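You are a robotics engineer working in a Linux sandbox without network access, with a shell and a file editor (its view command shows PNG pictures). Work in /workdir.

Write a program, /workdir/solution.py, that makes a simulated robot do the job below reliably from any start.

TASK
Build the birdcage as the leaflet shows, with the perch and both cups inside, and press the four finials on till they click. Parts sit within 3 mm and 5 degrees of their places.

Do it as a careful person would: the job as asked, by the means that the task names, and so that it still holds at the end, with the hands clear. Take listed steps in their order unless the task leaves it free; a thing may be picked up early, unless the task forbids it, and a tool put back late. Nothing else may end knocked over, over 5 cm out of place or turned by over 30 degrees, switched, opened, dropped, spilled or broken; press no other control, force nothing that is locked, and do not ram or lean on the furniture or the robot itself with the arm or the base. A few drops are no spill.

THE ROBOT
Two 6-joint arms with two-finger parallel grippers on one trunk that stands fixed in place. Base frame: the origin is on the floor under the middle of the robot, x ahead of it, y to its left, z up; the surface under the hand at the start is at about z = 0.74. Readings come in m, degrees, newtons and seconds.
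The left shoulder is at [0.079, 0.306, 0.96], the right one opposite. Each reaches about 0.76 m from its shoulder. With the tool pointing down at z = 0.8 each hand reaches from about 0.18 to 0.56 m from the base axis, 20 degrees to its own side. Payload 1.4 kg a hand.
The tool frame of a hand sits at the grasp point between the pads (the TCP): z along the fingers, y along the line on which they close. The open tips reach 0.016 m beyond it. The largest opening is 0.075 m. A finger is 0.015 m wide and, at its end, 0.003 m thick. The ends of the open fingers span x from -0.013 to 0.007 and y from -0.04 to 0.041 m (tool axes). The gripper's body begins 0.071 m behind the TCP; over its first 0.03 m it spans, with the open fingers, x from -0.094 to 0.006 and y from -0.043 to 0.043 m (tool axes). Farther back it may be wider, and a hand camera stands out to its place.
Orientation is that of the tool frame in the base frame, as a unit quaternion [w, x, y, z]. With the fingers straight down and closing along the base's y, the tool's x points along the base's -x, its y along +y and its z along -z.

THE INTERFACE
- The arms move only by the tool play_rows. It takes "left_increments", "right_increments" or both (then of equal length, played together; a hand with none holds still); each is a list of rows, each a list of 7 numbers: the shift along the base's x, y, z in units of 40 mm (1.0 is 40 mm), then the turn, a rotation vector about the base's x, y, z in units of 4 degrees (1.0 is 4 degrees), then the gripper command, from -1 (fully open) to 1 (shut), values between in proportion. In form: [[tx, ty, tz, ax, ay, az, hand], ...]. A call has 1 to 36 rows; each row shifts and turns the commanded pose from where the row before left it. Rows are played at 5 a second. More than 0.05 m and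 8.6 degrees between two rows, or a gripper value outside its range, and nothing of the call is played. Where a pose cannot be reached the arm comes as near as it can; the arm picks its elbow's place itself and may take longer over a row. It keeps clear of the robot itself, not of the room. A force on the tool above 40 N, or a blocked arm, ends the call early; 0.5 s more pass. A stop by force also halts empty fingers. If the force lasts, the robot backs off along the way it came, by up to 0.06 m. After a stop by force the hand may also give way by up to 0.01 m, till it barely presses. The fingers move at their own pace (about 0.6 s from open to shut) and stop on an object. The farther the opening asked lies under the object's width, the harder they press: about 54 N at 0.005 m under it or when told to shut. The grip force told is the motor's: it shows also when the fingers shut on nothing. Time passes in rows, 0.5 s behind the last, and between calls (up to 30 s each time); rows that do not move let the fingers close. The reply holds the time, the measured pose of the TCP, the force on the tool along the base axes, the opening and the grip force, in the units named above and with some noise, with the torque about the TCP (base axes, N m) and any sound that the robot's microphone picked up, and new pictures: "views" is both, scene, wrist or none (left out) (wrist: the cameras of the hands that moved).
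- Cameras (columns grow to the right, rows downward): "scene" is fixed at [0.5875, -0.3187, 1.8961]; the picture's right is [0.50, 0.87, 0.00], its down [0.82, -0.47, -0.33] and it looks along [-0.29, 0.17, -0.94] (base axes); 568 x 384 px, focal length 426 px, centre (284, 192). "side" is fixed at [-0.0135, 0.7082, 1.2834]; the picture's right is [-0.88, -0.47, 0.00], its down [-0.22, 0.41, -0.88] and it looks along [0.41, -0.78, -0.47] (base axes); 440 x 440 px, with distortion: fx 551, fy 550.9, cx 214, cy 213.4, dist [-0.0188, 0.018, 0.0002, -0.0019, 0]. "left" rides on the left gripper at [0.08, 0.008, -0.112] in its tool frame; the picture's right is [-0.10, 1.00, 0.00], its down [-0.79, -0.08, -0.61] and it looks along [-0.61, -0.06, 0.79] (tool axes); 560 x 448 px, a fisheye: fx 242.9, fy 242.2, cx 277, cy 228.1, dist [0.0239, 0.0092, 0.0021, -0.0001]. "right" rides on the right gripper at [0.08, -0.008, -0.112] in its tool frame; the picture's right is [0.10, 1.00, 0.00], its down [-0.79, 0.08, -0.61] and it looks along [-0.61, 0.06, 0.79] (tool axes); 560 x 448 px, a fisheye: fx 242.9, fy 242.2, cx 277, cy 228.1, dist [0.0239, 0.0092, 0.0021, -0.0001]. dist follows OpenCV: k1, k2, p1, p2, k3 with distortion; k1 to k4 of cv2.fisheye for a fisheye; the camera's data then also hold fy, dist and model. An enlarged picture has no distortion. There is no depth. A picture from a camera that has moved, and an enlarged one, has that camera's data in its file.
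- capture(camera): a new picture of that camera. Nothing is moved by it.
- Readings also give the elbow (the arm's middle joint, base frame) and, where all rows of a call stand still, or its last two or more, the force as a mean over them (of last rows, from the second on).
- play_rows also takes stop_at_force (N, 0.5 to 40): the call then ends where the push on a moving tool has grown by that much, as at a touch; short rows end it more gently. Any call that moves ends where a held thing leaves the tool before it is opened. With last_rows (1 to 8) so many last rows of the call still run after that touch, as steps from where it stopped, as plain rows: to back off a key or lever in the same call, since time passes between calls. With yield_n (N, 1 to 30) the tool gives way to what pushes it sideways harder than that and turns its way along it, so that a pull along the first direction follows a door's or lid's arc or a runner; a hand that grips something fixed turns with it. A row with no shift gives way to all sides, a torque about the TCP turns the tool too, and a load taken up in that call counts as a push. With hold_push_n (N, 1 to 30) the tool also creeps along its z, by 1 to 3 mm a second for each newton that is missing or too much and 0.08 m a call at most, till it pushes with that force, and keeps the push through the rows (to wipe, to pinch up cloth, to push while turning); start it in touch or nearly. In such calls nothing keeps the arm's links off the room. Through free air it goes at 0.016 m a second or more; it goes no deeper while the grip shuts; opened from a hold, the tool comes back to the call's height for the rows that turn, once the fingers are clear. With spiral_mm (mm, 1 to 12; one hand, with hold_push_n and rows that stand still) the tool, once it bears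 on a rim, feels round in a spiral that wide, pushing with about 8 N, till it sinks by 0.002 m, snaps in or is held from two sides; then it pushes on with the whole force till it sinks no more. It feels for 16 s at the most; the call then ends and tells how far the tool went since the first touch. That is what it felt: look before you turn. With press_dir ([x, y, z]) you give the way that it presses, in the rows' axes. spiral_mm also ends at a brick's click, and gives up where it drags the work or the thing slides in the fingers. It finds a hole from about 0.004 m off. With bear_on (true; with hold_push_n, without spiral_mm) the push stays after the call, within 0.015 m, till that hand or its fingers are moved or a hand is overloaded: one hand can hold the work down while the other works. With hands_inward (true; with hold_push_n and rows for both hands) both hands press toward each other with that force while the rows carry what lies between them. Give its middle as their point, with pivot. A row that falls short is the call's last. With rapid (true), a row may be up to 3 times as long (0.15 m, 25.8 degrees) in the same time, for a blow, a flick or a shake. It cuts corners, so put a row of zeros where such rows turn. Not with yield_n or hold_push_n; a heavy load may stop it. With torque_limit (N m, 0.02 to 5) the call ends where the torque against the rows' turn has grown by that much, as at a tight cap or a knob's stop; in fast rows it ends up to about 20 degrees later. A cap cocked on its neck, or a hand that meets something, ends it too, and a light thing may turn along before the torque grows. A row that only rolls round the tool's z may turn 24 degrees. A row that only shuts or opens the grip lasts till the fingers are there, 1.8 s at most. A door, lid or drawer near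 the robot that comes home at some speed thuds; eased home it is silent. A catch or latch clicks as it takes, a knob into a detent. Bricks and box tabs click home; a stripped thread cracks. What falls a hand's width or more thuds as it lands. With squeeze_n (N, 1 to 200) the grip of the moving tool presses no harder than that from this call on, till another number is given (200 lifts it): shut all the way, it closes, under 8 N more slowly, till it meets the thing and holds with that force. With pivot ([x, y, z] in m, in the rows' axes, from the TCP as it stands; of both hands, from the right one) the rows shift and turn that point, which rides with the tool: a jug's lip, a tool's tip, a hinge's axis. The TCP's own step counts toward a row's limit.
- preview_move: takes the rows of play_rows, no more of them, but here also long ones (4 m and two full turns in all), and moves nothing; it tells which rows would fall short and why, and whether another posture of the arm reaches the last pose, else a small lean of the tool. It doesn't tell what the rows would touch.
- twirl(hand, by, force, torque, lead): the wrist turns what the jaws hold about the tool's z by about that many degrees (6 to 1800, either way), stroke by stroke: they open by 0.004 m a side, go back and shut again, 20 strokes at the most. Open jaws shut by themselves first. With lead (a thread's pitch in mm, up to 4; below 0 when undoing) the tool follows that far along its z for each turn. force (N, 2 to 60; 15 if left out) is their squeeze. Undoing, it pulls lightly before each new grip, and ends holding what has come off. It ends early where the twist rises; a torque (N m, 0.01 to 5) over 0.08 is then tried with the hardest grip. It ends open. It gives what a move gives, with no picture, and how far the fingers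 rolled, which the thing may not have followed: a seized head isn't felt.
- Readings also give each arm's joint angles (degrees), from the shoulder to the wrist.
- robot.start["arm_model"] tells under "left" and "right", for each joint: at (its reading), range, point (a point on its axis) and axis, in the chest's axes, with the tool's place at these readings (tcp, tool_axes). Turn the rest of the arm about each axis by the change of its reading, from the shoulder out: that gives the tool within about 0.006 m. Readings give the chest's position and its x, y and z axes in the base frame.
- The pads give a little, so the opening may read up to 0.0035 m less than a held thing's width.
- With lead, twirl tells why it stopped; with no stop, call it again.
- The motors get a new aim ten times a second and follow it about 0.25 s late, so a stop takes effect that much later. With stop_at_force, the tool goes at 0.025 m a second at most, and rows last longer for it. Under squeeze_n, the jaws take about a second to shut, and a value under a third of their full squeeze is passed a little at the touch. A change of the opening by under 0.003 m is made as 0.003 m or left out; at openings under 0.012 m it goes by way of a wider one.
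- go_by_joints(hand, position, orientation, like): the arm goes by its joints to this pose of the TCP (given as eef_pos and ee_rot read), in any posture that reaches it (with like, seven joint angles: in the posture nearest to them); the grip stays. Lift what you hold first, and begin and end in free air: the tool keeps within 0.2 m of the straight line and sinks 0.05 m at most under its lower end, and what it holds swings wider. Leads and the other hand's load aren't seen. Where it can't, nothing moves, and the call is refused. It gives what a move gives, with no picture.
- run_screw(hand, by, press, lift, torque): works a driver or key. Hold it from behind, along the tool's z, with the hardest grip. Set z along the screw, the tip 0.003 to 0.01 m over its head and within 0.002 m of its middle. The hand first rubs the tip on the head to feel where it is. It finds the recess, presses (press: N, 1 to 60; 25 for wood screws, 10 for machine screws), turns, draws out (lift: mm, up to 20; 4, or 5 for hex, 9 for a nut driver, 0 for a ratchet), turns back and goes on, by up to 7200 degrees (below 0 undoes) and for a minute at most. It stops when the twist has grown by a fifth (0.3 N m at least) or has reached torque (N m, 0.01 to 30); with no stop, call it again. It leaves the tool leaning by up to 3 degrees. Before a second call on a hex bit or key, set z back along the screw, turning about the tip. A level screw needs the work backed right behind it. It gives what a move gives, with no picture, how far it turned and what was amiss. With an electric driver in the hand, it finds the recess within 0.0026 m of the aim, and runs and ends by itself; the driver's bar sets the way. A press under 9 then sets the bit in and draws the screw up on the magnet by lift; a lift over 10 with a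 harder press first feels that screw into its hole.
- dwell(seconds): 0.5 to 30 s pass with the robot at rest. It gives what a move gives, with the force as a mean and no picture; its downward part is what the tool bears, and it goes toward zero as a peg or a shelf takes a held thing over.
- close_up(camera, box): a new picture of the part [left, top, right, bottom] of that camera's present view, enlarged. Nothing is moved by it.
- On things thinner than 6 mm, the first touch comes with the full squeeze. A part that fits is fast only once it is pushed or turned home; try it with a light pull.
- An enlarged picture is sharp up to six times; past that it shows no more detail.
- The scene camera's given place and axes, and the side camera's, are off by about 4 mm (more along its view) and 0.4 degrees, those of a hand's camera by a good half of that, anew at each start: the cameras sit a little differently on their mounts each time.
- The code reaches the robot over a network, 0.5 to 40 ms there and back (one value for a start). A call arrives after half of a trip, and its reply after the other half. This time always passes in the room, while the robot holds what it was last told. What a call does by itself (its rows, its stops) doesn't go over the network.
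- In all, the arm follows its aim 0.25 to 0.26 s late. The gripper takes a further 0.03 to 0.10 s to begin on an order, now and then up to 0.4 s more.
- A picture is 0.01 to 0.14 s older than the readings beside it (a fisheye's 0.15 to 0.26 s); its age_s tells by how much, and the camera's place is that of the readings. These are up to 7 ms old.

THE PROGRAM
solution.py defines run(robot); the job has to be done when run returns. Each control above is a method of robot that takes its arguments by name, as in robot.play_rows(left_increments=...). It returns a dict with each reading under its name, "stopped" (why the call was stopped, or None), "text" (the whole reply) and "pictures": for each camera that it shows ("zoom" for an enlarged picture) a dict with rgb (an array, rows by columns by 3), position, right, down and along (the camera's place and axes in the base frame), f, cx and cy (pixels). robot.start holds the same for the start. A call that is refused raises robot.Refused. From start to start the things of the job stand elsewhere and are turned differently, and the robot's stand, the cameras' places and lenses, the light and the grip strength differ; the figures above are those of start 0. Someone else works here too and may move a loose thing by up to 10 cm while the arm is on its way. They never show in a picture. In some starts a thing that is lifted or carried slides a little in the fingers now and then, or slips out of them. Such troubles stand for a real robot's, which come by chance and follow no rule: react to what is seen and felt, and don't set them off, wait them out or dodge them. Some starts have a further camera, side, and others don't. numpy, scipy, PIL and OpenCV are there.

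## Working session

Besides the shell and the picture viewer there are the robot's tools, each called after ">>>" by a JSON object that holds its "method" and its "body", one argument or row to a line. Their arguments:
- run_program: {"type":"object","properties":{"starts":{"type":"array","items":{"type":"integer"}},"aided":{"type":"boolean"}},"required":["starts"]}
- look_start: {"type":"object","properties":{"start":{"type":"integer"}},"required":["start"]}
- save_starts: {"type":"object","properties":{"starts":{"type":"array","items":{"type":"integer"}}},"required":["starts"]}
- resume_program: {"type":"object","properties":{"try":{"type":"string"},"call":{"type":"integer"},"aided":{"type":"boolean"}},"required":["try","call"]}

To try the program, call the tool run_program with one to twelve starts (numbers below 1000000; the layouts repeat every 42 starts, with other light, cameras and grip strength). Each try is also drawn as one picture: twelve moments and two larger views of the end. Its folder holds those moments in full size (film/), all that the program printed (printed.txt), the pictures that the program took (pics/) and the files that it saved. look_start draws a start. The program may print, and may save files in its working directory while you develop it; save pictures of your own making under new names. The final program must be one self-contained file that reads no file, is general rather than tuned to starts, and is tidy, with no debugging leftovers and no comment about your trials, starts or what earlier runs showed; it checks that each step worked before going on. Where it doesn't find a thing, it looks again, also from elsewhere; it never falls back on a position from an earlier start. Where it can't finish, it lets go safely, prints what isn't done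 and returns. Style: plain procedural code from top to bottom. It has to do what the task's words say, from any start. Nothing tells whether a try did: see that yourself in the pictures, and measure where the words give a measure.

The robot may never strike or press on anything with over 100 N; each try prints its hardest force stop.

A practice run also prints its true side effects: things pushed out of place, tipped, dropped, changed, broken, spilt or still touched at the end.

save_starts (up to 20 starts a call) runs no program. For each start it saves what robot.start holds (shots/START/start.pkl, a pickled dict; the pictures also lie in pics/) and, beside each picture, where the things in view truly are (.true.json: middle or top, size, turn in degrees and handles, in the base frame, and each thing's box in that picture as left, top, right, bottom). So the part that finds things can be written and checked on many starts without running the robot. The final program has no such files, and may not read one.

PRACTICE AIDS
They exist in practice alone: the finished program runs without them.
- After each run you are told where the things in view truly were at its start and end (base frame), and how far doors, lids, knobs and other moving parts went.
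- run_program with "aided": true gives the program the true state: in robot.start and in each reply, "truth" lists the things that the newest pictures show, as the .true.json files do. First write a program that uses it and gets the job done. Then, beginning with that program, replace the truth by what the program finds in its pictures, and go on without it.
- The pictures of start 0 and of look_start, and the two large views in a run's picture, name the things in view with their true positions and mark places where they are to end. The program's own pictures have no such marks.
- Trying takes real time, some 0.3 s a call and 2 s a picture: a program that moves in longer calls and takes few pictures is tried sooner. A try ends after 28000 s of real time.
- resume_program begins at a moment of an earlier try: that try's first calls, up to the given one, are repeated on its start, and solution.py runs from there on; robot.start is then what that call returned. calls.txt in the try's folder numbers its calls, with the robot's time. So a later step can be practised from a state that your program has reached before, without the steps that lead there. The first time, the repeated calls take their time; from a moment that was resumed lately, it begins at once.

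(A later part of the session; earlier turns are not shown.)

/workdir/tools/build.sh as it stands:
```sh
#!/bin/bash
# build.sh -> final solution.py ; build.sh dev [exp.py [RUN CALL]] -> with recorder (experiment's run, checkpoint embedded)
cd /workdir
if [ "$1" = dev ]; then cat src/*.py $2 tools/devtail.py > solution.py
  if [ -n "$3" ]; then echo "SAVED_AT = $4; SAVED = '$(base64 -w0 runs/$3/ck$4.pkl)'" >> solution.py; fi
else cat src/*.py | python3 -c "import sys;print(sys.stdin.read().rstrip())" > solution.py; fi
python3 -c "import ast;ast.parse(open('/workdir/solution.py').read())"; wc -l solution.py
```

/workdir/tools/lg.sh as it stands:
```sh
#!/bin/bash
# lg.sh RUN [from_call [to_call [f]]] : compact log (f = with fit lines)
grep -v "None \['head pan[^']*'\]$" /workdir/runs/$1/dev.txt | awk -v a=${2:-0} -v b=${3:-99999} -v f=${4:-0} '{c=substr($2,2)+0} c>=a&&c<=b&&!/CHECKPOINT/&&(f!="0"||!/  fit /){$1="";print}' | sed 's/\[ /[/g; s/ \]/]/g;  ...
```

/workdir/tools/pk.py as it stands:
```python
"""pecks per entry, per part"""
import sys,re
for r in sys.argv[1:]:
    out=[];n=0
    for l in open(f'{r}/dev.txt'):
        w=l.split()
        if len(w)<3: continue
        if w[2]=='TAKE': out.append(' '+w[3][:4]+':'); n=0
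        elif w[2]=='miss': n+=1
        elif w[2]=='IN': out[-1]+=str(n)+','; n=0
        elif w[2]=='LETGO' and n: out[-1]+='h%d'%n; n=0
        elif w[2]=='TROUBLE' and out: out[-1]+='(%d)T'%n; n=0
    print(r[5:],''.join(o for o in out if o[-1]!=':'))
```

```bash
cd /workdir; tools/build.sh >/dev/null; python3 tools/pk.py runs/024*; for s in 99 103 106; do echo == $s; W=170 tools/lg.sh 024_start$s | grep -E "TROUBLE|SLID|!!|CRASH" | grep -v "heard: snap" | cut -c1-170 | tail -20; done; echo == 107;  W=170 tools/lg.sh 024_start107 | awk '/TAKE/{f=($0~/finial/)} f||/TROUBLE|WORK|finial/' | grep -vE "miss|TOUCH| IN |snap|held" | cut -c1-170 | head -70
```

```text
024_start103  fini:(0)T seed:1, wate:1, perc:1, post:1, post:4, post:2, post:2, long:2,2, shor:2,2, shor:2,2, door:2,2, roof:2,2,2,2,h1 fini:1, fini:(0)T fini:1, fini:1, fini:1,
024_start106  seed:1, wate:2, perc:2, post:2, post:1, post:8, post:1, long:2,2, shor:2,2, shor:2,2, door:4,4, roof:2,2,2,2,h1 fini:1, fini:1, fini:2, fini:1,
024_start107  fini:(0)T fini:(0)T fini:(0)T fini:(0)T fini:(0)T seed:2, wate:2, perc:1, post:2, post:1, post:1, post:1, long:2,2, shor:2,2, shor:2,2, door:2,2, roof:2,2,2,2,h1 fini:1, fini:1, fini:1, fini:(0)T fini:(0)T fini:(0)T fini:(0)T fini:(0)T fini:(0)T fini:(0)T(0)T
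024_start99  seed:(0)T seed:1, wate:1, perc:1, post:1, post:1, post:1, post:1, long:2,2, shor:2,2, shor:2,2, door:2,2, roof:8,2,1,2,h1 fini:1, fini:1, fini:1, fini:1,
== 99
#225 TROUBLE the seed cup is not where it was
#743 SLID roof [-1 -2.8 .5] [-2.7 1.1 1.3]
#751 SLID roof [.7 -4.5 .4] [-2.4 1.1 .7]
#759 SLID roof [.7 -3.9 0] [-2.3 .9 .6]
#791 SLID roof [-2.5 .6 2.1] [-1 .5 .5]
== 103
#81 TROUBLE the finial 2 is not where it was
#761 TROUBLE the finial 2 does not lie as it seemed
== 106
#607 SLID door panel [-3.1 -3.2 1.7] [-.9 -.7 -1.7]
#648 SLID door panel [3.3 13.1 -.4] [4.5 .2 1.2]
#685 SLID roof [-1.2 -3.5 -1] [-.2 .2 -.1]
== 107
#13 finial 1 [.5583 -.055 .749] 117.2
#13 finial 2 [.5456 -.1271 .749] -70.6
#13 finial 3 [.2 -.2199 .749] -71.0
#13 finial 4 [.1946 -.2807 .749] -176.3
#28 WORK [320 -20 740]/0
#28 TAKE finial 1 left 2.47 [-30 64 67 10 -25 24]>[-49 36 125 39 13 37] to [240 200 743]/90
#31 REST finial 1 ('[.9 -4.4 0] [0 -0 -.2]', 'lies')
#44 LETGO finial 1 [.5 .8 -.9] [.3 -.2 -.6] [-.3 -1 6.4]
#49 REST finial 1 False
#57 TAKE finial 2 right 1.77 [22 54 78 34 3 -88]>[-3 17 148 1 -4 -64] to [324 -352 749]/-120
#60 REST finial 2 ('[-1 2.1 0] [0 0 1.3]', 'lies')
#76 LETGO finial 2 [0 .6 -1.5] [-.1 -.1 .3] [-2.6 .3 7.7]
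#81 REST finial 2 ('[1.4 -.4 0] [-0 0 .7]', 'lies')
#81 TAKE finial 2 right 2.54 [-33 27 136 21 43 -95]>[-36 47 111 46 25 48] to [320 -360 742]/90
#84 REST finial 2 ('[-2 -.2 0] [0 -0 .4]', 'lies')
#89 TROUBLE the finial 2 is not where it was
#97 TAKE finial 2 right 2.65 [-34 28 137 18 17 85]>[1 24 146 13 -52 92] to [280 -400 743]/-90
#100 REST finial 2 ('[.1 .6 0] [-0 0 .3]', 'lies')
#112 LETGO finial 2 [.9 -1.5 1.1] [-.3 .4 0] [-2.3 2.7 9.7]
#117 REST finial 2 ('[-1 -3.1 -3.1] [-20 -.1 .7]', 'stands')
#117 TAKE finial 3 right 2.00 [-11 25 151 19 19 57]>[-50 29 133 10 43 -76] to [320 -480 743]/30
#120 REST finial 3 ('[-2.2 -1.1 0] [0 -0 -.9]', 'lies')
#135 LETGO finial 3 [-.3 .9 .9] [0 -.1 .1] [-3.3 1.4 7.3]
#140 REST finial 3 ('[-1.1 -.6 -3.1] [10 -17.3 -.1]', 'stands')
#140 TAKE finial 4 right 1.49 [6 38 129 44 -1 2]>[-69 47 106 48 20 47] to [235 -528 749]/60
#143 REST finial 4 False
#143 TROUBLE the finial 4 does not lie as it seemed
#161 TAKE finial 4 left 2.79 [7 60 66 56 -8 -69]>[40 30 123 31 -6 -36] to [288 436 749]/150
#165 REST finial 4 False
#165 TROUBLE the finial 4 does not lie as it seemed
#183 TAKE finial 4 left 1.82 [-7 67 52 62 -3 37]>[39 26 129 25 -3 -42] to [280 449 749]/-90
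#187 REST finial 4 False
#187 TROUBLE the finial 4 does not lie as it seemed
#218 TAKE finial 4 right 2.71 [-12 27 146 -14 -48 60]>[-69 47 106 48 20 47] to [240 -520 742]/60
#222 REST finial 4 ('[-3.5 -10.8 -9] [89 13.4 .5]', 'stands')
#222 TROUBLE the finial 4 does not lie as it seemed
#781 TAKE finial 1 left 3.77 [-31 13 148 11 -8 28]>[-54 11 104 55 -5 5] to [237 45 902]/45
#785 REST finial 1 ('[.1 2.5 0] [0 0 .9]', 'stands')
#821 CLICK True height -1.0
#821 LETGO finial 1 [-.7 .3 -1] [.1 0 -.3] [-.2 .3 14.6]
#825 SITS finial 1
#825 TAKE finial 2 right 4.00 [-27 19 139 18 -11 62]>[50 4 113 54 -0 -9] to [237 -84 902]/60
#829 REST finial 2 ('[-1.3 3.9 0] [0 0 -.1]', 'stands')
#868 CLICK True height .8
#868 LETGO finial 2 [.4 -.3 .8] [.4 -.1 -0] [-.6 .5 7.5]
#872 SITS finial 2
#872 TAKE finial 3 right 3.74 [-37 26 129 14 14 -50]>[32 25 88 49 -7 15] to [417 -85 902]/30
#875 REST finial 3 ('[-1.1 -0 0] [0 0 0]', 'stands')
#909 CLICK True height 1.2
#909 LETGO finial 3 [-1.1 -.6 1.2] [0 -.4 -.3] [-3.3 -2.9 2.7]
#912 SITS finial 3
#912 TAKE finial 4 right 3.88 [-38 24 133 6 16 -45]>[43 39 67 52 6 -16] to [416 45 902]/150
#915 REST finial 4 False
#915 TROUBLE the finial 4 does not lie as it seemed
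#918 TAKE finial 4 right 3.88 [20 53 80 40 22 -68]>[43 39 67 52 6 -16] to [416 45 902]/150
#921 REST finial 4 False
#921 TROUBLE the finial 4 does not lie as it seemed
#924 TAKE finial 4 right 3.29 [22 44 100 10 10 -20]>[42 34 76 42 8 -16] to [416 45 902]/-165
#927 REST finial 4 False
#927 TROUBLE the finial 4 does not lie as it seemed
#931 TAKE finial 4 left 3.16 [-36 67 58 25 -38 43]>[-24 23 96 39 -43 57] to [416 45 902]/-180
#934 REST finial 4 False
#934 TROUBLE the finial 4 does not lie as it seemed
#937 TAKE finial 4 right 3.08 [20 53 80 40 22 -68]>[43 39 67 52 6 -16] to [416 45 902]/150
#940 REST finial 4 False
#940 TROUBLE the finial 4 does not lie as it seemed
#943 TAKE finial 4 right 2.50 [22 44 100 10 10 -20]>[42 34 76 42 8 -16] to [416 45 902]/-165
#946 REST finial 4 False
#946 TROUBLE the finial 4 does not lie as it seemed
#950 TAKE finial 4 left 2.48 [-36 68 57 25 -38 44]>[-24 23 96 39 -43 57] to [416 45 902]/-180
```

View /workdir/runs/024_start107/film.png

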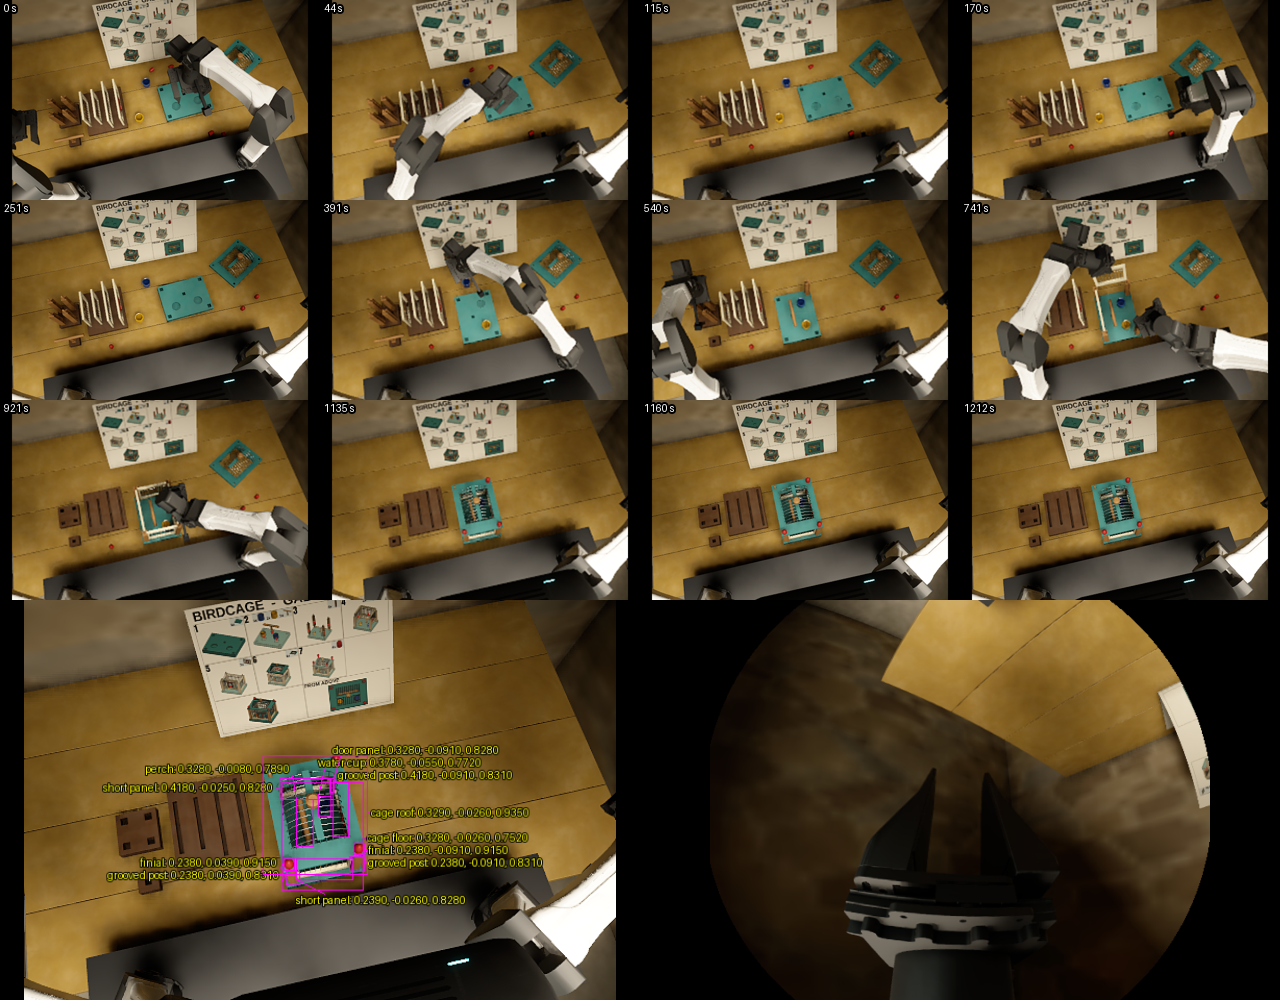

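```bash
cd /workdir; ls; ls runs | tail -8; wc -l src/*; cat tools/lg.sh; cat src/60_survey*
```

```text
exp
my
pics
runs
shots
solution.py
src
src_017
src_019
src_021
src_023
src_024
start0
tools
023_start103
023_start105
023_start98
023_start99
024_start103
024_start106
024_start107
024_start99
   84 src/10_geometry.py
   14 src/15_colours.py
   79 src/20_shapes.py
  192 src/25_parts.py
  128 src/30_arms.py
  250 src/40_vision.py
  193 src/50_motion.py
  116 src/55_looking.py
  200 src/60_survey.py
  255 src/70_planning.py
  205 src/75_handling.py
  239 src/80_fitting.py
  120 src/90_job.py
 2075 total
#!/bin/bash
# lg.sh RUN [from_call [to_call [f]]] : compact log (f = with fit lines)
grep -v "None \['head pan[^']*'\]$" /workdir/runs/$1/dev.txt | awk -v a=${2:-0} -v b=${3:-99999} -v f=${4:-0} '{c=substr($2,2)+0} c>=a&&c<=b&&!/CHECKPOINT/&&(f!="0"||!/  fit /){$1="";print}' | sed 's/\[ /[/g; s/ \]/]/g; s/\([0-9]\)\. /\1 /g; s/\([0-9]\)\.\]/\1]/g; s/\([ [-]\)0\./\1./g; s/np\.//g' | cut -c2-${W:-150}
# ---------------------------------------------------------------- finding things from above

WORK_AREA = ((0.16, 0.76), (-0.8, 0.62))      # in x and in y


def landing(cam, points, height, bases):
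    """The spots on the table, or on top of one of the bases, that show at these points from this height over them."""
    pixels = project(cam, points)
    spots = on_level(cam, pixels, TABLE + height)
    for part, T in sorted(bodies_of(bases), key=lambda body: body[1][2, 3]):
        low, high = part['blocks'][0]
        higher = on_level(cam, pixels, T[2, 3] + high[2] + height)
        local = apply(inv(T), higher)
        spots = np.where(((local > low) & (local < high))[..., :2].all(-1, keepdims=True), higher, spots)
    return spots - height * Z


def covered(cam, points, bases=()):
    """Which points are out of the picture, or show behind or in front of a known thing other than the bases."""
    beyond = landing(cam, points, 2 * MM, bases) + 2 * MM * Z
    screens = [PLATFORM] + bodies_of(THINGS) + cam['screens']
    return ~in_frame(cam, project(cam, points)) | hidden(cam['T'][:3, 3], beyond, screens)


def scan(cam, bodies, yaws, count, bases):
    """The likeliest few places for bodies that are given in a frame standing on the table."""
    size = norm(corners_of(bodies)[:, :2]).max()
    cell, grain = (0.11, 0.005) if size > 0.05 else (0.05, 0.002)
    colours = np.unique(np.hstack([part['edges'][:, 12] for part, _ in bodies])).astype(int)
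    fits = np.max([colour_map(cam, COLOURS[c]) for c in colours], 0)
    coloured = on_level(cam, np.argwhere(fits > 0.3)[:, ::-1], TABLE + 0.01)[:, :2]
    shifts = np.array(list(itertools.product(np.arange(-0.55 * cell, 0.55 * cell, grain), repeat=2)))
    found = []
    for middle in itertools.product(*(np.arange(low, high, cell) + cell / 2 for low, high in WORK_AREA)):
        if (np.abs(coloured - middle).max(1) < cell / 2 + size / 4).sum() < (100 if size > 0.05 else 2):
            continue
        spots = np.c_[shifts + middle, np.full(len(shifts), TABLE + 0.008)]
        free = shifts[~covered(cam, spots, bases)]
        level = int(np.clip(np.log2(grain * cam['f'] / norm(spots[0] - cam['T'][:3, 3])) + 0.6, 0, 3))
        for yaw in yaws if len(free) else []:
            moved = [(part, place(*middle, TABLE, yaw) @ T) for part, T in bodies]
            e = expected_edges(cam, moved, [], np.eye(6)[:2])
            pick = RNG.permutation(len(e['pixels']))[:200]
            if len(pick) > 20:
                score = match(cam, e, pick, free, level) / (len(pick) + 10)
                found.append((score.max(), *(free[score.argmax()] + middle), yaw))
    best = []
    for _, x, y, yaw in sorted(found, reverse=True):
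        if len(best) < count and all(np.hypot(x - T[0, 3], y - T[1, 3]) > min(size, 0.04) for T in best):
            best.append(place(x, y, TABLE, yaw))
    return best


def overlap(cam, part, T):
    """How well a body's silhouette and the patch of its colour round it cover each other, from 0 to 1."""
    hull = cv2.convexHull((project(cam, corners_of([(part, T)])) * 16).astype(np.int32))
    inside = cv2.fillConvexPoly(np.zeros(cam['rgb'].shape[:2], np.float32), hull, 1, shift=4)
    size = int(np.sqrt(inside.sum()) / 3) * 2 + 1
    seen = colour_map(cam, COLOURS[int(part['edges'][0, 12])]) * cv2.dilate(inside, np.ones((size, size)))
    return np.minimum(seen, inside).sum() / (np.maximum(seen, inside).sum() + 1)


def examine(robot, source, cam, guess, variants, favour=0.0):
    """Fit each variant of a thing to a close-up round a guess: the best one's share, index and place."""
    bodies = [[(part, guess @ T) for part, T in variant] for variant in variants]
    zoom = enlarged(robot, source, cam, corners_of(sum(bodies, [])))
    size = norm(corners_of(variants[0])[:, :2]).max()
    ahead = unit(guess[:3, 3] - cam['T'][:3, 3])
    twists = np.vstack([freedom(guess, (4, 4, 0), (0, 0, min(0.3 / size, 20))), np.r_[ahead * 6 * MM, 0, 0, 0]])
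    fits = [fit([zoom], variant, twists, [PLATFORM] + bodies_of(THINGS)) for variant in bodies]
    covers = [overlap(zoom, variant[0][0], f['move'] @ variant[0][1]) for f, variant in zip(fits, bodies)]
    k = int(np.argmax(np.array([f['share'] for f in fits]) + 2.5 * np.array(covers) + favour))
    T = fits[k]['move'] @ guess
    T = place(*on_level(cam, project(cam, T[:3, 3]), guess[2, 3]), yaw_of(T))
    return max(fits[k]['share'], covers[k] - 0.3), k, T


def rests_of(name):
    """The ways a loose thing may lie on the table: the yaws to scan, and the poses to tell apart up close."""
    if name in FINIALS or name in CUPS and name in FALLEN:
        return np.arange(0, 360, 45), [turn(a * DEG * Z) @ lying(name) for a in range(0, 360, 60)] + [np.eye(4)]
    yaws = {'floor': np.arange(0, 180, 8), 'roof': np.arange(0, 180, 8), 'leaflet': np.arange(-15, 16, 5)}
    return yaws.get(name, [0]), [np.eye(4)] + [turn(np.pi * Z)] * (name == 'floor')


def parts_on(name):
    return {'rack': {part: IN_RACK[part] for part in racked()}, 'floor': PLACED}.get(name, {})


def enter(name, T):
    THINGS.update({name: T, **{part: T @ seat for part, seat in parts_on(name).items()}})


def spot(robot, source, cam, names):
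    """Look for things of one kind in a picture, and enter those that are found."""
    names = [name for name in names if name not in [*THINGS, *PLACED, *in_hand()]]
    if not names:
        return
    yaws, rests = rests_of(names[0])
    variants = [[(shape_of(name), rest @ T) for name, T in {names[0]: np.eye(4), **parts_on(names[0])}.items()]
                for rest in rests]
    bases = [base for base in ('floor', 'rack', 'roof') if base in THINGS and FALLEN & {*names} & {*CUPS, *FINIALS}]
    doubtful = []
    for guess in scan(cam, variants[0], np.array(yaws) * DEG, len(names) + 3, bases):
        point = guess[:3, 3] + 0.008 * Z
        if names and not covered(cam, point[None], bases)[0]:
            guess[:3, 3] = landing(cam, point, 0.008, bases)
            share, k, T = examine(robot, source, cam, guess, variants)
            if share > 0.55 and vacant(T):
                enter(names.pop(0), T @ rests[k])
            elif share > 0.35 and not any(norm((tried - T)[:2, 3]) < 0.025 for tried in SPOILT):
                doubtful.append((share, T, rests[k]))
    for _, T, rest in sorted(doubtful, key=lambda d: -d[0]):
        if names and vacant(T):
            enter(names.pop(0), T @ rest)


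def vacant(T):
    """Whether no known thing takes up this spot."""
    return gap(carried(T, np.array([[0, 0, 0.008, 0.0]])), bodies_of(THINGS)) > 3 * MM


def from_above(robot):
    cam = camera(robot.capture(camera='scene')['pictures']['scene'])
    return dict(cam, screens=arm_bodies('left') + arm_bodies('right'))


def spot_all(robot, source, cam):
    for names in (['floor'], ['roof'], ['leaflet'], ['rack'], ['water cup'], FINIALS, ['seed cup']):
        spot(robot, source, cam, names)


def in_hand():
    return [arm['load'][0] for arm in ARMS.values() if arm['load']]


def racked():
    """The parts that ought to stand in the rack."""
    return [name for name in IN_RACK if name not in [*PLACED, *FALLEN, *in_hand()]]


def missing():
    return [name for name in ['floor', 'rack', 'roof', *IN_RACK, *CUPS, *FINIALS] if name not in [*THINGS, *in_hand()]]


def footing(name, T):
    """The level frame under a thing at this pose, on the table or on whatever it has landed on."""
    level = corners_of([(shape_of(name), T)])[:, 2].min()
    return place(*apply(T, grip_of(name)['point'])[:2], level if level > TABLE + 6 * MM else TABLE, yaw_of(T))


def loose():
    return [name for name in ['roof', *CUPS, *FINIALS] if name in THINGS and name not in PLACED
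            and (name in FALLEN or footing(name, THINGS[name])[2, 3] == TABLE)]


def forget_moved(robot, cam):
    """Forget the loose things that a picture from above no longer shows at their places."""
    for name in loose():
        T = THINGS.pop(name)
        guess = footing(name, T)
        if covered(cam, guess[None, :3, 3] + 0.008 * Z)[0] \
                or examine(robot, 'scene', cam, guess, [[(shape_of(name), inv(guess) @ T)]])[0] > 0.4:
            THINGS[name] = T


def survey(robot, anew=False):
    """Find whatever is not known, from above and failing that with the hands' cameras."""
    if missing() or anew:
        for hand in ARMS:
            park(robot, hand)
        cam = from_above(robot)
        forget_moved(robot, cam)
        spot_all(robot, 'scene', cam)
    for x, y in itertools.product((0.45, 0.28, 0.6), (-0.15, -0.45, 0.15)):
        hand = 'left' if y > 0 else 'right'
        options = viewpoints(hand, (x, y, TABLE), (0.22, 0.3), 0.045) if missing() and not ARMS[hand]['load'] else []
        if len(options):
            park(robot, other(hand))
            travel(robot, hand, options[np.argmax(leeway(options) + RNG.normal(size=len(options)) * 0.1)])
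            spot_all(robot, hand, snapshot(robot, hand))
    for name in [name for name in missing() if name in IN_RACK and 'rack' in THINGS]:
        FALLEN.discard(name)        # it may have dropped back into its slot, which the hand will see
        THINGS[name] = THINGS['rack'] @ IN_RACK[name]
    if missing():
        raise Trouble('nowhere to be seen: ' + ', '.join(missing()))


def wake(robot):
    for table in (THINGS, PLACED, FALLEN, SPOILT):
        table.clear()
    for hand in SIDE:
        T = reading(robot.start, hand)
        ARMS[hand] = {'aim': T, 'grip': -1.0, 'load': None, 'heard': '', 'error': np.zeros(len(ERROR_SPREAD)),
                      'doubt': np.diag(ERROR_SPREAD ** 2), 'looked from': joints(hand, T)}
    take_readings(robot.start)
    for hand in SIDE:
        find_mount(hand, robot.start['pictures'][hand])
```

```bash
cd /workdir; cat src/90_job*; cat src/25_parts*
```

```text
# ---------------------------------------------------------------- the job

STEPS = [CUPS, ['perch'], POSTS, PANELS[:3], ['door panel'], ['roof'], FINIALS]


def learn_arms(robot):
    rack = ['rack', *IN_RACK]
    for hand, sights in (('right', [['floor'], ['roof'], ['floor']]), ('left', [['floor'], rack, rack, ['floor']])):
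        park(robot, other(hand))
        calibrate(robot, hand, [(names, 2) for names in sights])


def deliver(robot, hand):
    """Bring a hand's load where its plan says; after three failures, back to where it came from."""
    plan = ARMS[hand]['plan']
    plan['tries'] += 1
    if plan['tries'] > 3:
        put_down(robot, hand, plan['start'])
    elif 'seat' in plan:
        fit_load(robot, hand, plan['seat'])
    else:
        put_down(robot, hand, plan['goal'])


def carry_out(robot, plan):
    SPOILT.append(THINGS[plan['name']] @ plan['grasp'])
    take(robot, plan)
    deliver(robot, plan['hand'])
    SPOILT.pop()


def lay_floor(robot, goal, moves):
    """One move toward laying the floor at its place, with the small parts standing clear; true when it is so."""
    names = [name for name in moves if moves[name] < 5 and awkward(name, goal)]
    plan = next(filter(None, (plan_aside(name, goal) for name in names)), None)
    if plan:
        moves[plan['name']] += 1
    elif norm(THINGS['floor'][:3, 3] - goal[:3, 3]) < 0.012 and angle(THINGS['floor'][:3, 0], goal[:3, 0]) < 6 * DEG:
        return True
    else:
        survey(robot, anew=True)
        if any(moves[name] < 5 and awkward(name, goal) and name not in names for name in moves):
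            return False
        plan = plan_floor(goal) or plan_pull(goal)
    if not plan:
        raise Trouble('the floor cannot be brought to its place')
    (pull_floor if 'hook' in plan else carry_out)(robot, plan)
    return False


def plan_small(name):
    """Fit a cup or a finial or, where that cannot be done from where it is, move it."""
    floor = THINGS['floor']
    goals = floor @ np.vstack(SEATS[kind_of(name)][free_seats(name)])
    plan = None if lies(name) else plan_move(name, goals, approach_of(name))
    return dict(plan, seat=inv(floor) @ plan['goal']) if plan else plan_aside(name, floor)


def add_one(robot, step):
    """One move toward fitting these parts; true when all of them are in."""
    names = [name for name in step if name not in PLACED]
    if not names:
        return True
    if names[0] in CUPS + FINIALS:
        plans = map(plan_small, sorted(names, key=lies, reverse=True))
    else:
        plans = (dict(plan, seat=inv(THINGS['floor']) @ plan['goal']) for plan in rehearse(names, {}))
    plan = next(filter(None, plans), None)
    if not plan:
        raise Trouble('out of reach: ' + ', '.join(names))
    carry_out(robot, plan)
    return False


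def persist(robot, action, *arguments):
    """Repeat an action till it gives a result; after a mishap, back off, look round and finish what was begun."""
    mishaps = 0
    for _ in range(40):
        try:
            for hand in ARMS if mishaps else []:
                draw_back(robot, hand)
            survey(robot)
            for hand in [hand for hand in ARMS if ARMS[hand]['load']]:
                deliver(robot, hand)
                survey(robot)
            result = action(robot, *arguments)
            if result is not False:
                return result
            mishaps = 0
        except (Trouble, robot.Refused, np.linalg.LinAlgError) as trouble:
            mishaps += 1
            if mishaps > 6:
                raise Trouble(str(trouble))
    raise Trouble('the work makes no headway')


def withdraw(robot):
    """Put back whatever the hands still hold, and take them clear."""
    for hand, arm in ARMS.items():
        for _ in range(3):
            with contextlib.suppress(Trouble, robot.Refused):
                draw_back(robot, hand)
                if arm['load']:
                    set_down(robot, hand, arm['plan']['start'])
                park(robot, hand)
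                break


def run(robot):
    wake(robot)
    try:
        persist(robot, learn_arms)
        persist(robot, lay_floor, work_place(), dict.fromkeys(FINIALS + CUPS, 0))
        for step in STEPS:
            persist(robot, add_one, step)
    except Exception as trouble:        # whatever it was, the hands are to end empty and clear
        print(f'Given up: {trouble}. Not fitted:', ', '.join(name for name in sum(STEPS, []) if name not in PLACED))
    withdraw(robot)


# ---------------------------------------------------------------- the kit (in mm)

CORNERS = [(-90, -65), (90, -65), (90, 65), (-90, 65)]    # of the floor, whose +y is the perch's side
PERCH_HOLE = (0, 18)
RECESSES = {'seed cup': (-50, -28), 'water cup': (50, -28)}
FLOOR_TOP, RECESS_DEPTH, POST_HEIGHT, PANEL_HEIGHT, ROOF_PLATE = 24, 8, 130, 128, 8


def floor_shape():
    part = shape()
    box(part, (-106, -81, 0), (106, 81, FLOOR_TOP), 'teal')
    for x, y in CORNERS:
        square_hole(part, x, y, FLOOR_TOP, 15, 'teal')
    square_hole(part, *PERCH_HOLE, FLOOR_TOP, 13, 'teal')
    for x, y in RECESSES.values():
        circle(part, (x, y, FLOOR_TOP), 18.5, (0, 1), (-1, 0), 'teal', 40)
    return finish(part, ((-106, -81, 0), (106, 81, FLOOR_TOP)))


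def post_shape():
    """From its shoulder up; the grooves face +x and +y."""
    part, g, top = shape(), 4.5, POST_HEIGHT
    rim = [(-10, -10), (10, -10), (10, -g), (5, -g), (5, g), (10, g), (10, 10), (g, 10), (g, 5), (-g, 5),
           (-g, 10), (-10, 10)]
    outline(part, rim, top, Z, 'wood', 1.5)
    for i in (0, 1, 5, 6, 10, 11):
        a, b = (np.array([*rim[(i + k) % 12], 0.0]) for k in (0, 1))
        edge(part, a, b, -Z, unit(np.cross(b - a, Z)), 'tenon', 0.7)
    for i in (0, 1, 2, 5, 6, 7, 10, 11):
        a, b, c = (np.array([*rim[(i + k) % 12], 0.0]) for k in (-1, 0, 1))
        edge(part, b, b + top * Z, unit(np.cross(b - a, Z)), unit(np.cross(c - b, Z)), 'wood', 4)
    for low, high in (((-10, -10), (5, 5)), ((-10, -10), (10, -g)), ((-10, -10), (-g, 10)), ((g, g), (10, 10))):
        box(part, (*low, 0), (*high, top))
    box(part, (-7, -7, -14.2), (7, 7, 0), 'tenon', 1.5, ('+z', '-z'))      # down to its chamfer
    outline(part, [(-7, -7), (7, -7), (7, 7), (-7, 7)], -14.2, -Z, 'tenon', 0.5)
    turned(part, (0, 0, top), [(4, 0), (4, 17.5), (2.4, 20)], 'wood')
    circle(part, (0, 0, top + 20), 2.4, (0, 1), (0.8, 0.6), 'wood', 8)
    return finish(part, ((-10, -10, 0), (10, 10, top)), ((-7, -7, -16), (7, 7, 0)), ((-4, -4, top), (4, 4, top + 20)))


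def panel_shape(width):
    part, h, top = shape(), width / 2, PANEL_HEIGHT
    box(part, (-h, -4, top - 14), (h, 4, top), 'cream', 4, ('-x', '+x'))
    box(part, (-h, -4, 0), (h, 4, 22), 'cream', 4, ('-x', '+x'))
    for k in (-1, 1):
        box(part, (min(k * h, k * (h - 10)), -4, 0), (max(k * h, k * (h - 10)), 4, top), 'cream', 4, ('-z', '+z'))
        edge(part, (k * h, -4, top), (k * h, 4, top), k * X, Z, 'cream', 2)
        edge(part, (k * h, -4, 0), (k * h, 4, 0), k * X, -Z, 'cream', 2)
    return finish(part, ((-h, -4, 0), (h, 4, top)))


def perch_shape():
    """From its shoulder up; the bar runs along x."""
    part = shape()
    box(part, (-6, -6, -15), (6, 6, 0), 'wood', 1.5, ('+z',))
    box(part, (-8, -8, 0), (8, 8, 7), 'wood', 2)
    turned(part, (0, 0, 0), [(6, 7), (6, 59.5)], 'wood', Z, 3)
    turned(part, (0, 0, 59.5), [(6.5, -58), (6.5, 58)], 'wood', X, 4)
    for k in (-1, 1):
        circle(part, (58 * k, 0, 59.5), 6.5, (0, k), (1, 0), 'wood', 16, X)
    return finish(part, ((-7, -7, -15), (7, 7, 53)), ((-58, -6, 53), (58, 6, 66)))


def cup_shape(colour):
    part = shape()
    turned(part, (0, 0, 0), [(18, 1.5), (18, 31)], colour, step=3)
    circle(part, (0, 0, 1.5), 18, (0, -1), (1, 0), colour, 48)
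    circle(part, (0, 0, 31), 18, (0.7, 0.7), (1, 0), colour, 48)
    circle(part, (0, 0, 32), 17, (-0.45, 0.89), (0.7, 0.7), colour, 40)
    circle(part, (0, 0, 31), 15, (-0.45, 0.89), (-1, 0), colour, 40)
    return finish(part, ((-16, -16, 0), (16, 16, 32)))


def roof_shape():
    part = shape()
    box(part, (-103, -78, 0), (103, 78, ROOF_PLATE), 'teal')
    for x, y in CORNERS:
        circle(part, (x, y, ROOF_PLATE), 4.5, (0, 1), (-1, 0), 'teal', 16)
    turned(part, (0, 0, 0), [(13, 62), (13, 76), (8, 81)], 'wood')
    circle(part, (0, 0, 81), 8, (0, 1), (0.7, 0.7), 'wood', 16)
    solid(part, [(x, y, z) for x in (-68, 68) for y, z in ((-54, 8), (54, 8), (-7, 52), (7, 52))])
    return finish(part, ((-103, -78, 0), (103, 78, ROOF_PLATE)), ((-68, -50, 8), (68, 50, 26)),
                  ((-68, -30, 26), (68, 30, 44)), ((-68, -7, 44), (68, 7, 52)), ((-11, -11, 52), (11, 11, 81)))


def finial_shape():
    part = shape()
    turned(part, (0, 0, 0), [(9, 0), (9, 15), (6.3, 21.3), (1.9, 25)], 'red', step=0.8)
    circle(part, (0, 0, 0), 9, (0, -1), (1, 0), 'red', 40)
    circle(part, (0, 0, 15), 9, (0.92, 0.39), (1, 0), 'red', 40)
    circle(part, (0, 0, 21.3), 6.3, (0.64, 0.77), (0.92, 0.39), 'red', 24)
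    circle(part, (0, 0, 25), 1.9, (0, 1), (0.7, 0.7), 'red', 6)
    return finish(part, ((-8, -8, 0), (8, 8, 23)))


def rack_shape():
    """The panels' rack with the posts' holder and the perch's stand, from under the first panel."""
    part = shape()
    blocks = [((-96, -15, 0), (96, 153, 18.5)), ((-36, 180, 0), (56, 268, 22)), ((-127, 192, 0), (-83, 236, 22))]
    for low, high in blocks:
        box(part, low, high, 'brown', 5)
    return finish(part, *blocks)


def leaflet_shape():
    """The leaning card, from the middle of its foot."""
    part, face = shape(), unit(np.array([-271, 0, 140.0]))
    solid(part, [(x, y, z) for x, z in ((0, 0), (140, 271), (142, 0)) for y in (-212, 212)])
    edge(part, (0, -212, 0), (0, 212, 0), face, -Z, 'cream', 8)
    for k in (-1, 1):
        edge(part, (0, 212 * k, 0), (140, 212 * k, 271), face, k * Y, 'cream', 8)
    return finish(part, *[((z * 0.48 - 4, -218, z), (220, 218, z + 30)) for z in range(0, 290, 30)])


def finger_shape(half):
    """Both fingers in the tool's frame at this half opening."""
    part = shape()
    front = [(6.37, 2.6, 14.58), (6.37, 5.28, 0), (6.37, 7.43, -12), (6.37, 13.74, -27), (6.37, 23.3, -50)]
    back = [(-4.51, 0, 14.58), (-17.54, 0, 0), (-27.98, 0, -17), (-38.29, 0, -33), (-80, 0, -50)]
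    for side in (1, -1):
        a, b = ([(x, side * (half + y), z) for x, y, z in rim] for rim in (front, back))
        solid(part, a + b + [(x, side * half, z) for x, _, z in a])
        for k in range(4):
            edge(part, a[k], a[k + 1], X, side * Y, 'black', 1.5)
        for k in range(3):
            edge(part, b[k], b[k + 1], -side * Y, unit(Z - X), 'black', 1.5)
        edge(part, b[0], (6.37, side * half, 14.58), -side * Y, Z, 'black', 1.5)
        edge(part, a[0], (6.37, side * half, 14.58), X, Z, 'black', 1.5)
    return finish(part)


SHAPES = {'floor': floor_shape(), 'rack': rack_shape(), 'roof': roof_shape(), 'perch': perch_shape(),
          'post': post_shape(), 'finial': finial_shape(), 'seed cup': cup_shape('yellow'),
          'water cup': cup_shape('blue'), 'door panel': panel_shape(169), 'long panel': panel_shape(169),
          'short panel': panel_shape(119), 'leaflet': leaflet_shape()}
IN_RACK = {'door panel': place(0, 0, 0.006), 'long panel': place(0, 0.046, 0.006),
           'short panel 1': place(0, 0.092, 0.006), 'short panel 2': place(0, 0.138, 0.006),
           'post 1': place(-0.018, 0.198, 0.022, -90 * DEG), 'post 2': place(-0.018, 0.25, 0.022, -90 * DEG),
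           'post 3': place(0.038, 0.198, 0.022, -90 * DEG), 'post 4': place(0.038, 0.25, 0.022, -90 * DEG),
           'perch': place(-0.105, 0.214, 0.022, 90 * DEG)}

CUPS = list(RECESSES)
POSTS = [f'post {k}' for k in (1, 2, 3, 4)]
PANELS = ['long panel', 'short panel 1', 'short panel 2', 'door panel']
FINIALS = [f'finial {k}' for k in (1, 2, 3, 4)]
ROUND = range(0, 360, 15)


def seats(spots, z, yaws):
    return np.array([[place(x * MM, y * MM, z * MM, yaw * DEG) for yaw in yaws] for x, y in spots])


# Where each kind of part belongs on the floor, as the leaflet shows it: per seat, the ways it may be turned.
ROOF_LEVEL = FLOOR_TOP + POST_HEIGHT
SEATS = {**{name: seats([spot], FLOOR_TOP - RECESS_DEPTH, ROUND) for name, spot in RECESSES.items()},
         'perch': seats([PERCH_HOLE], FLOOR_TOP, (0, 180)),
         'post': np.vstack([seats([corner], FLOOR_TOP, [90 * k]) for k, corner in enumerate(CORNERS)]),
         'long panel': seats([(0, 65)], FLOOR_TOP, (0, 180)), 'door panel': seats([(0, -65)], FLOOR_TOP, (0, 180)),
         'short panel': seats([(-90, 0), (90, 0)], FLOOR_TOP, (90, 270)),
         'roof': seats([(0, 0)], ROOF_LEVEL, (0, 180)), 'finial': seats(CORNERS, ROOF_LEVEL + ROOF_PLATE, ROUND)}

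# Per kind: the gripped point, the yaws to grip it from, where the pads meet it, its width there, the opening
# to come with, how high to lift it, how far it slides into its seat (mm and degrees), and the squeeze (N).
GRIPS = {'floor': ((0, -28, 20.5), (90, 270), (1, 0, 11), 63, 75, 30, 0, 200),
         'cup': ((0, 0, 20), ROUND, (-2, 0, 6), 36, 56, 30, RECESS_DEPTH, 30),
         'perch': ((0, 0, 59), (0, 180), (-5, 0, -4), 13, 34, 35, 15, 200),
         'post': ((0, 0, 108), (0, 90, 180, 270), (-4, 0, 0), 20, 38, 35, 16, 200),
         'panel': ((0, 0, 121), (0, 180), (-7, 0, -6), 8, 28, 40, POST_HEIGHT, 200),
         'roof': ((0, 0, 69), ROUND, (-3, 0, 4), 26, 50, 30, 20, 200),
         'finial': ((0, 0, 9), ROUND, (1, 0, 11), 18, 32, 30, 12, 200)}


def kind_of(name):
    return name.rstrip(' 1234')


def shape_of(name):
    return SHAPES[kind_of(name)]


def grip_of(name):
    point, yaws, pad, width, opening, lift, depth, squeeze = GRIPS[kind_of(name).split()[-1]]
    return {'point': np.array(point) * MM, 'yaws': np.array(yaws) * DEG, 'pad': np.array(pad) * MM, 'width': width * MM,
            'opening': opening * MM, 'lift': lift * MM, 'depth': depth * MM, 'squeeze': squeeze}


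def lying(name):
    """A round part on its side, with its top toward x."""
    grip = grip_of(name)
    return shift(grip['width'] / 2 * Z) @ turn(90 * DEG * Y) @ shift(-grip['point'])
```

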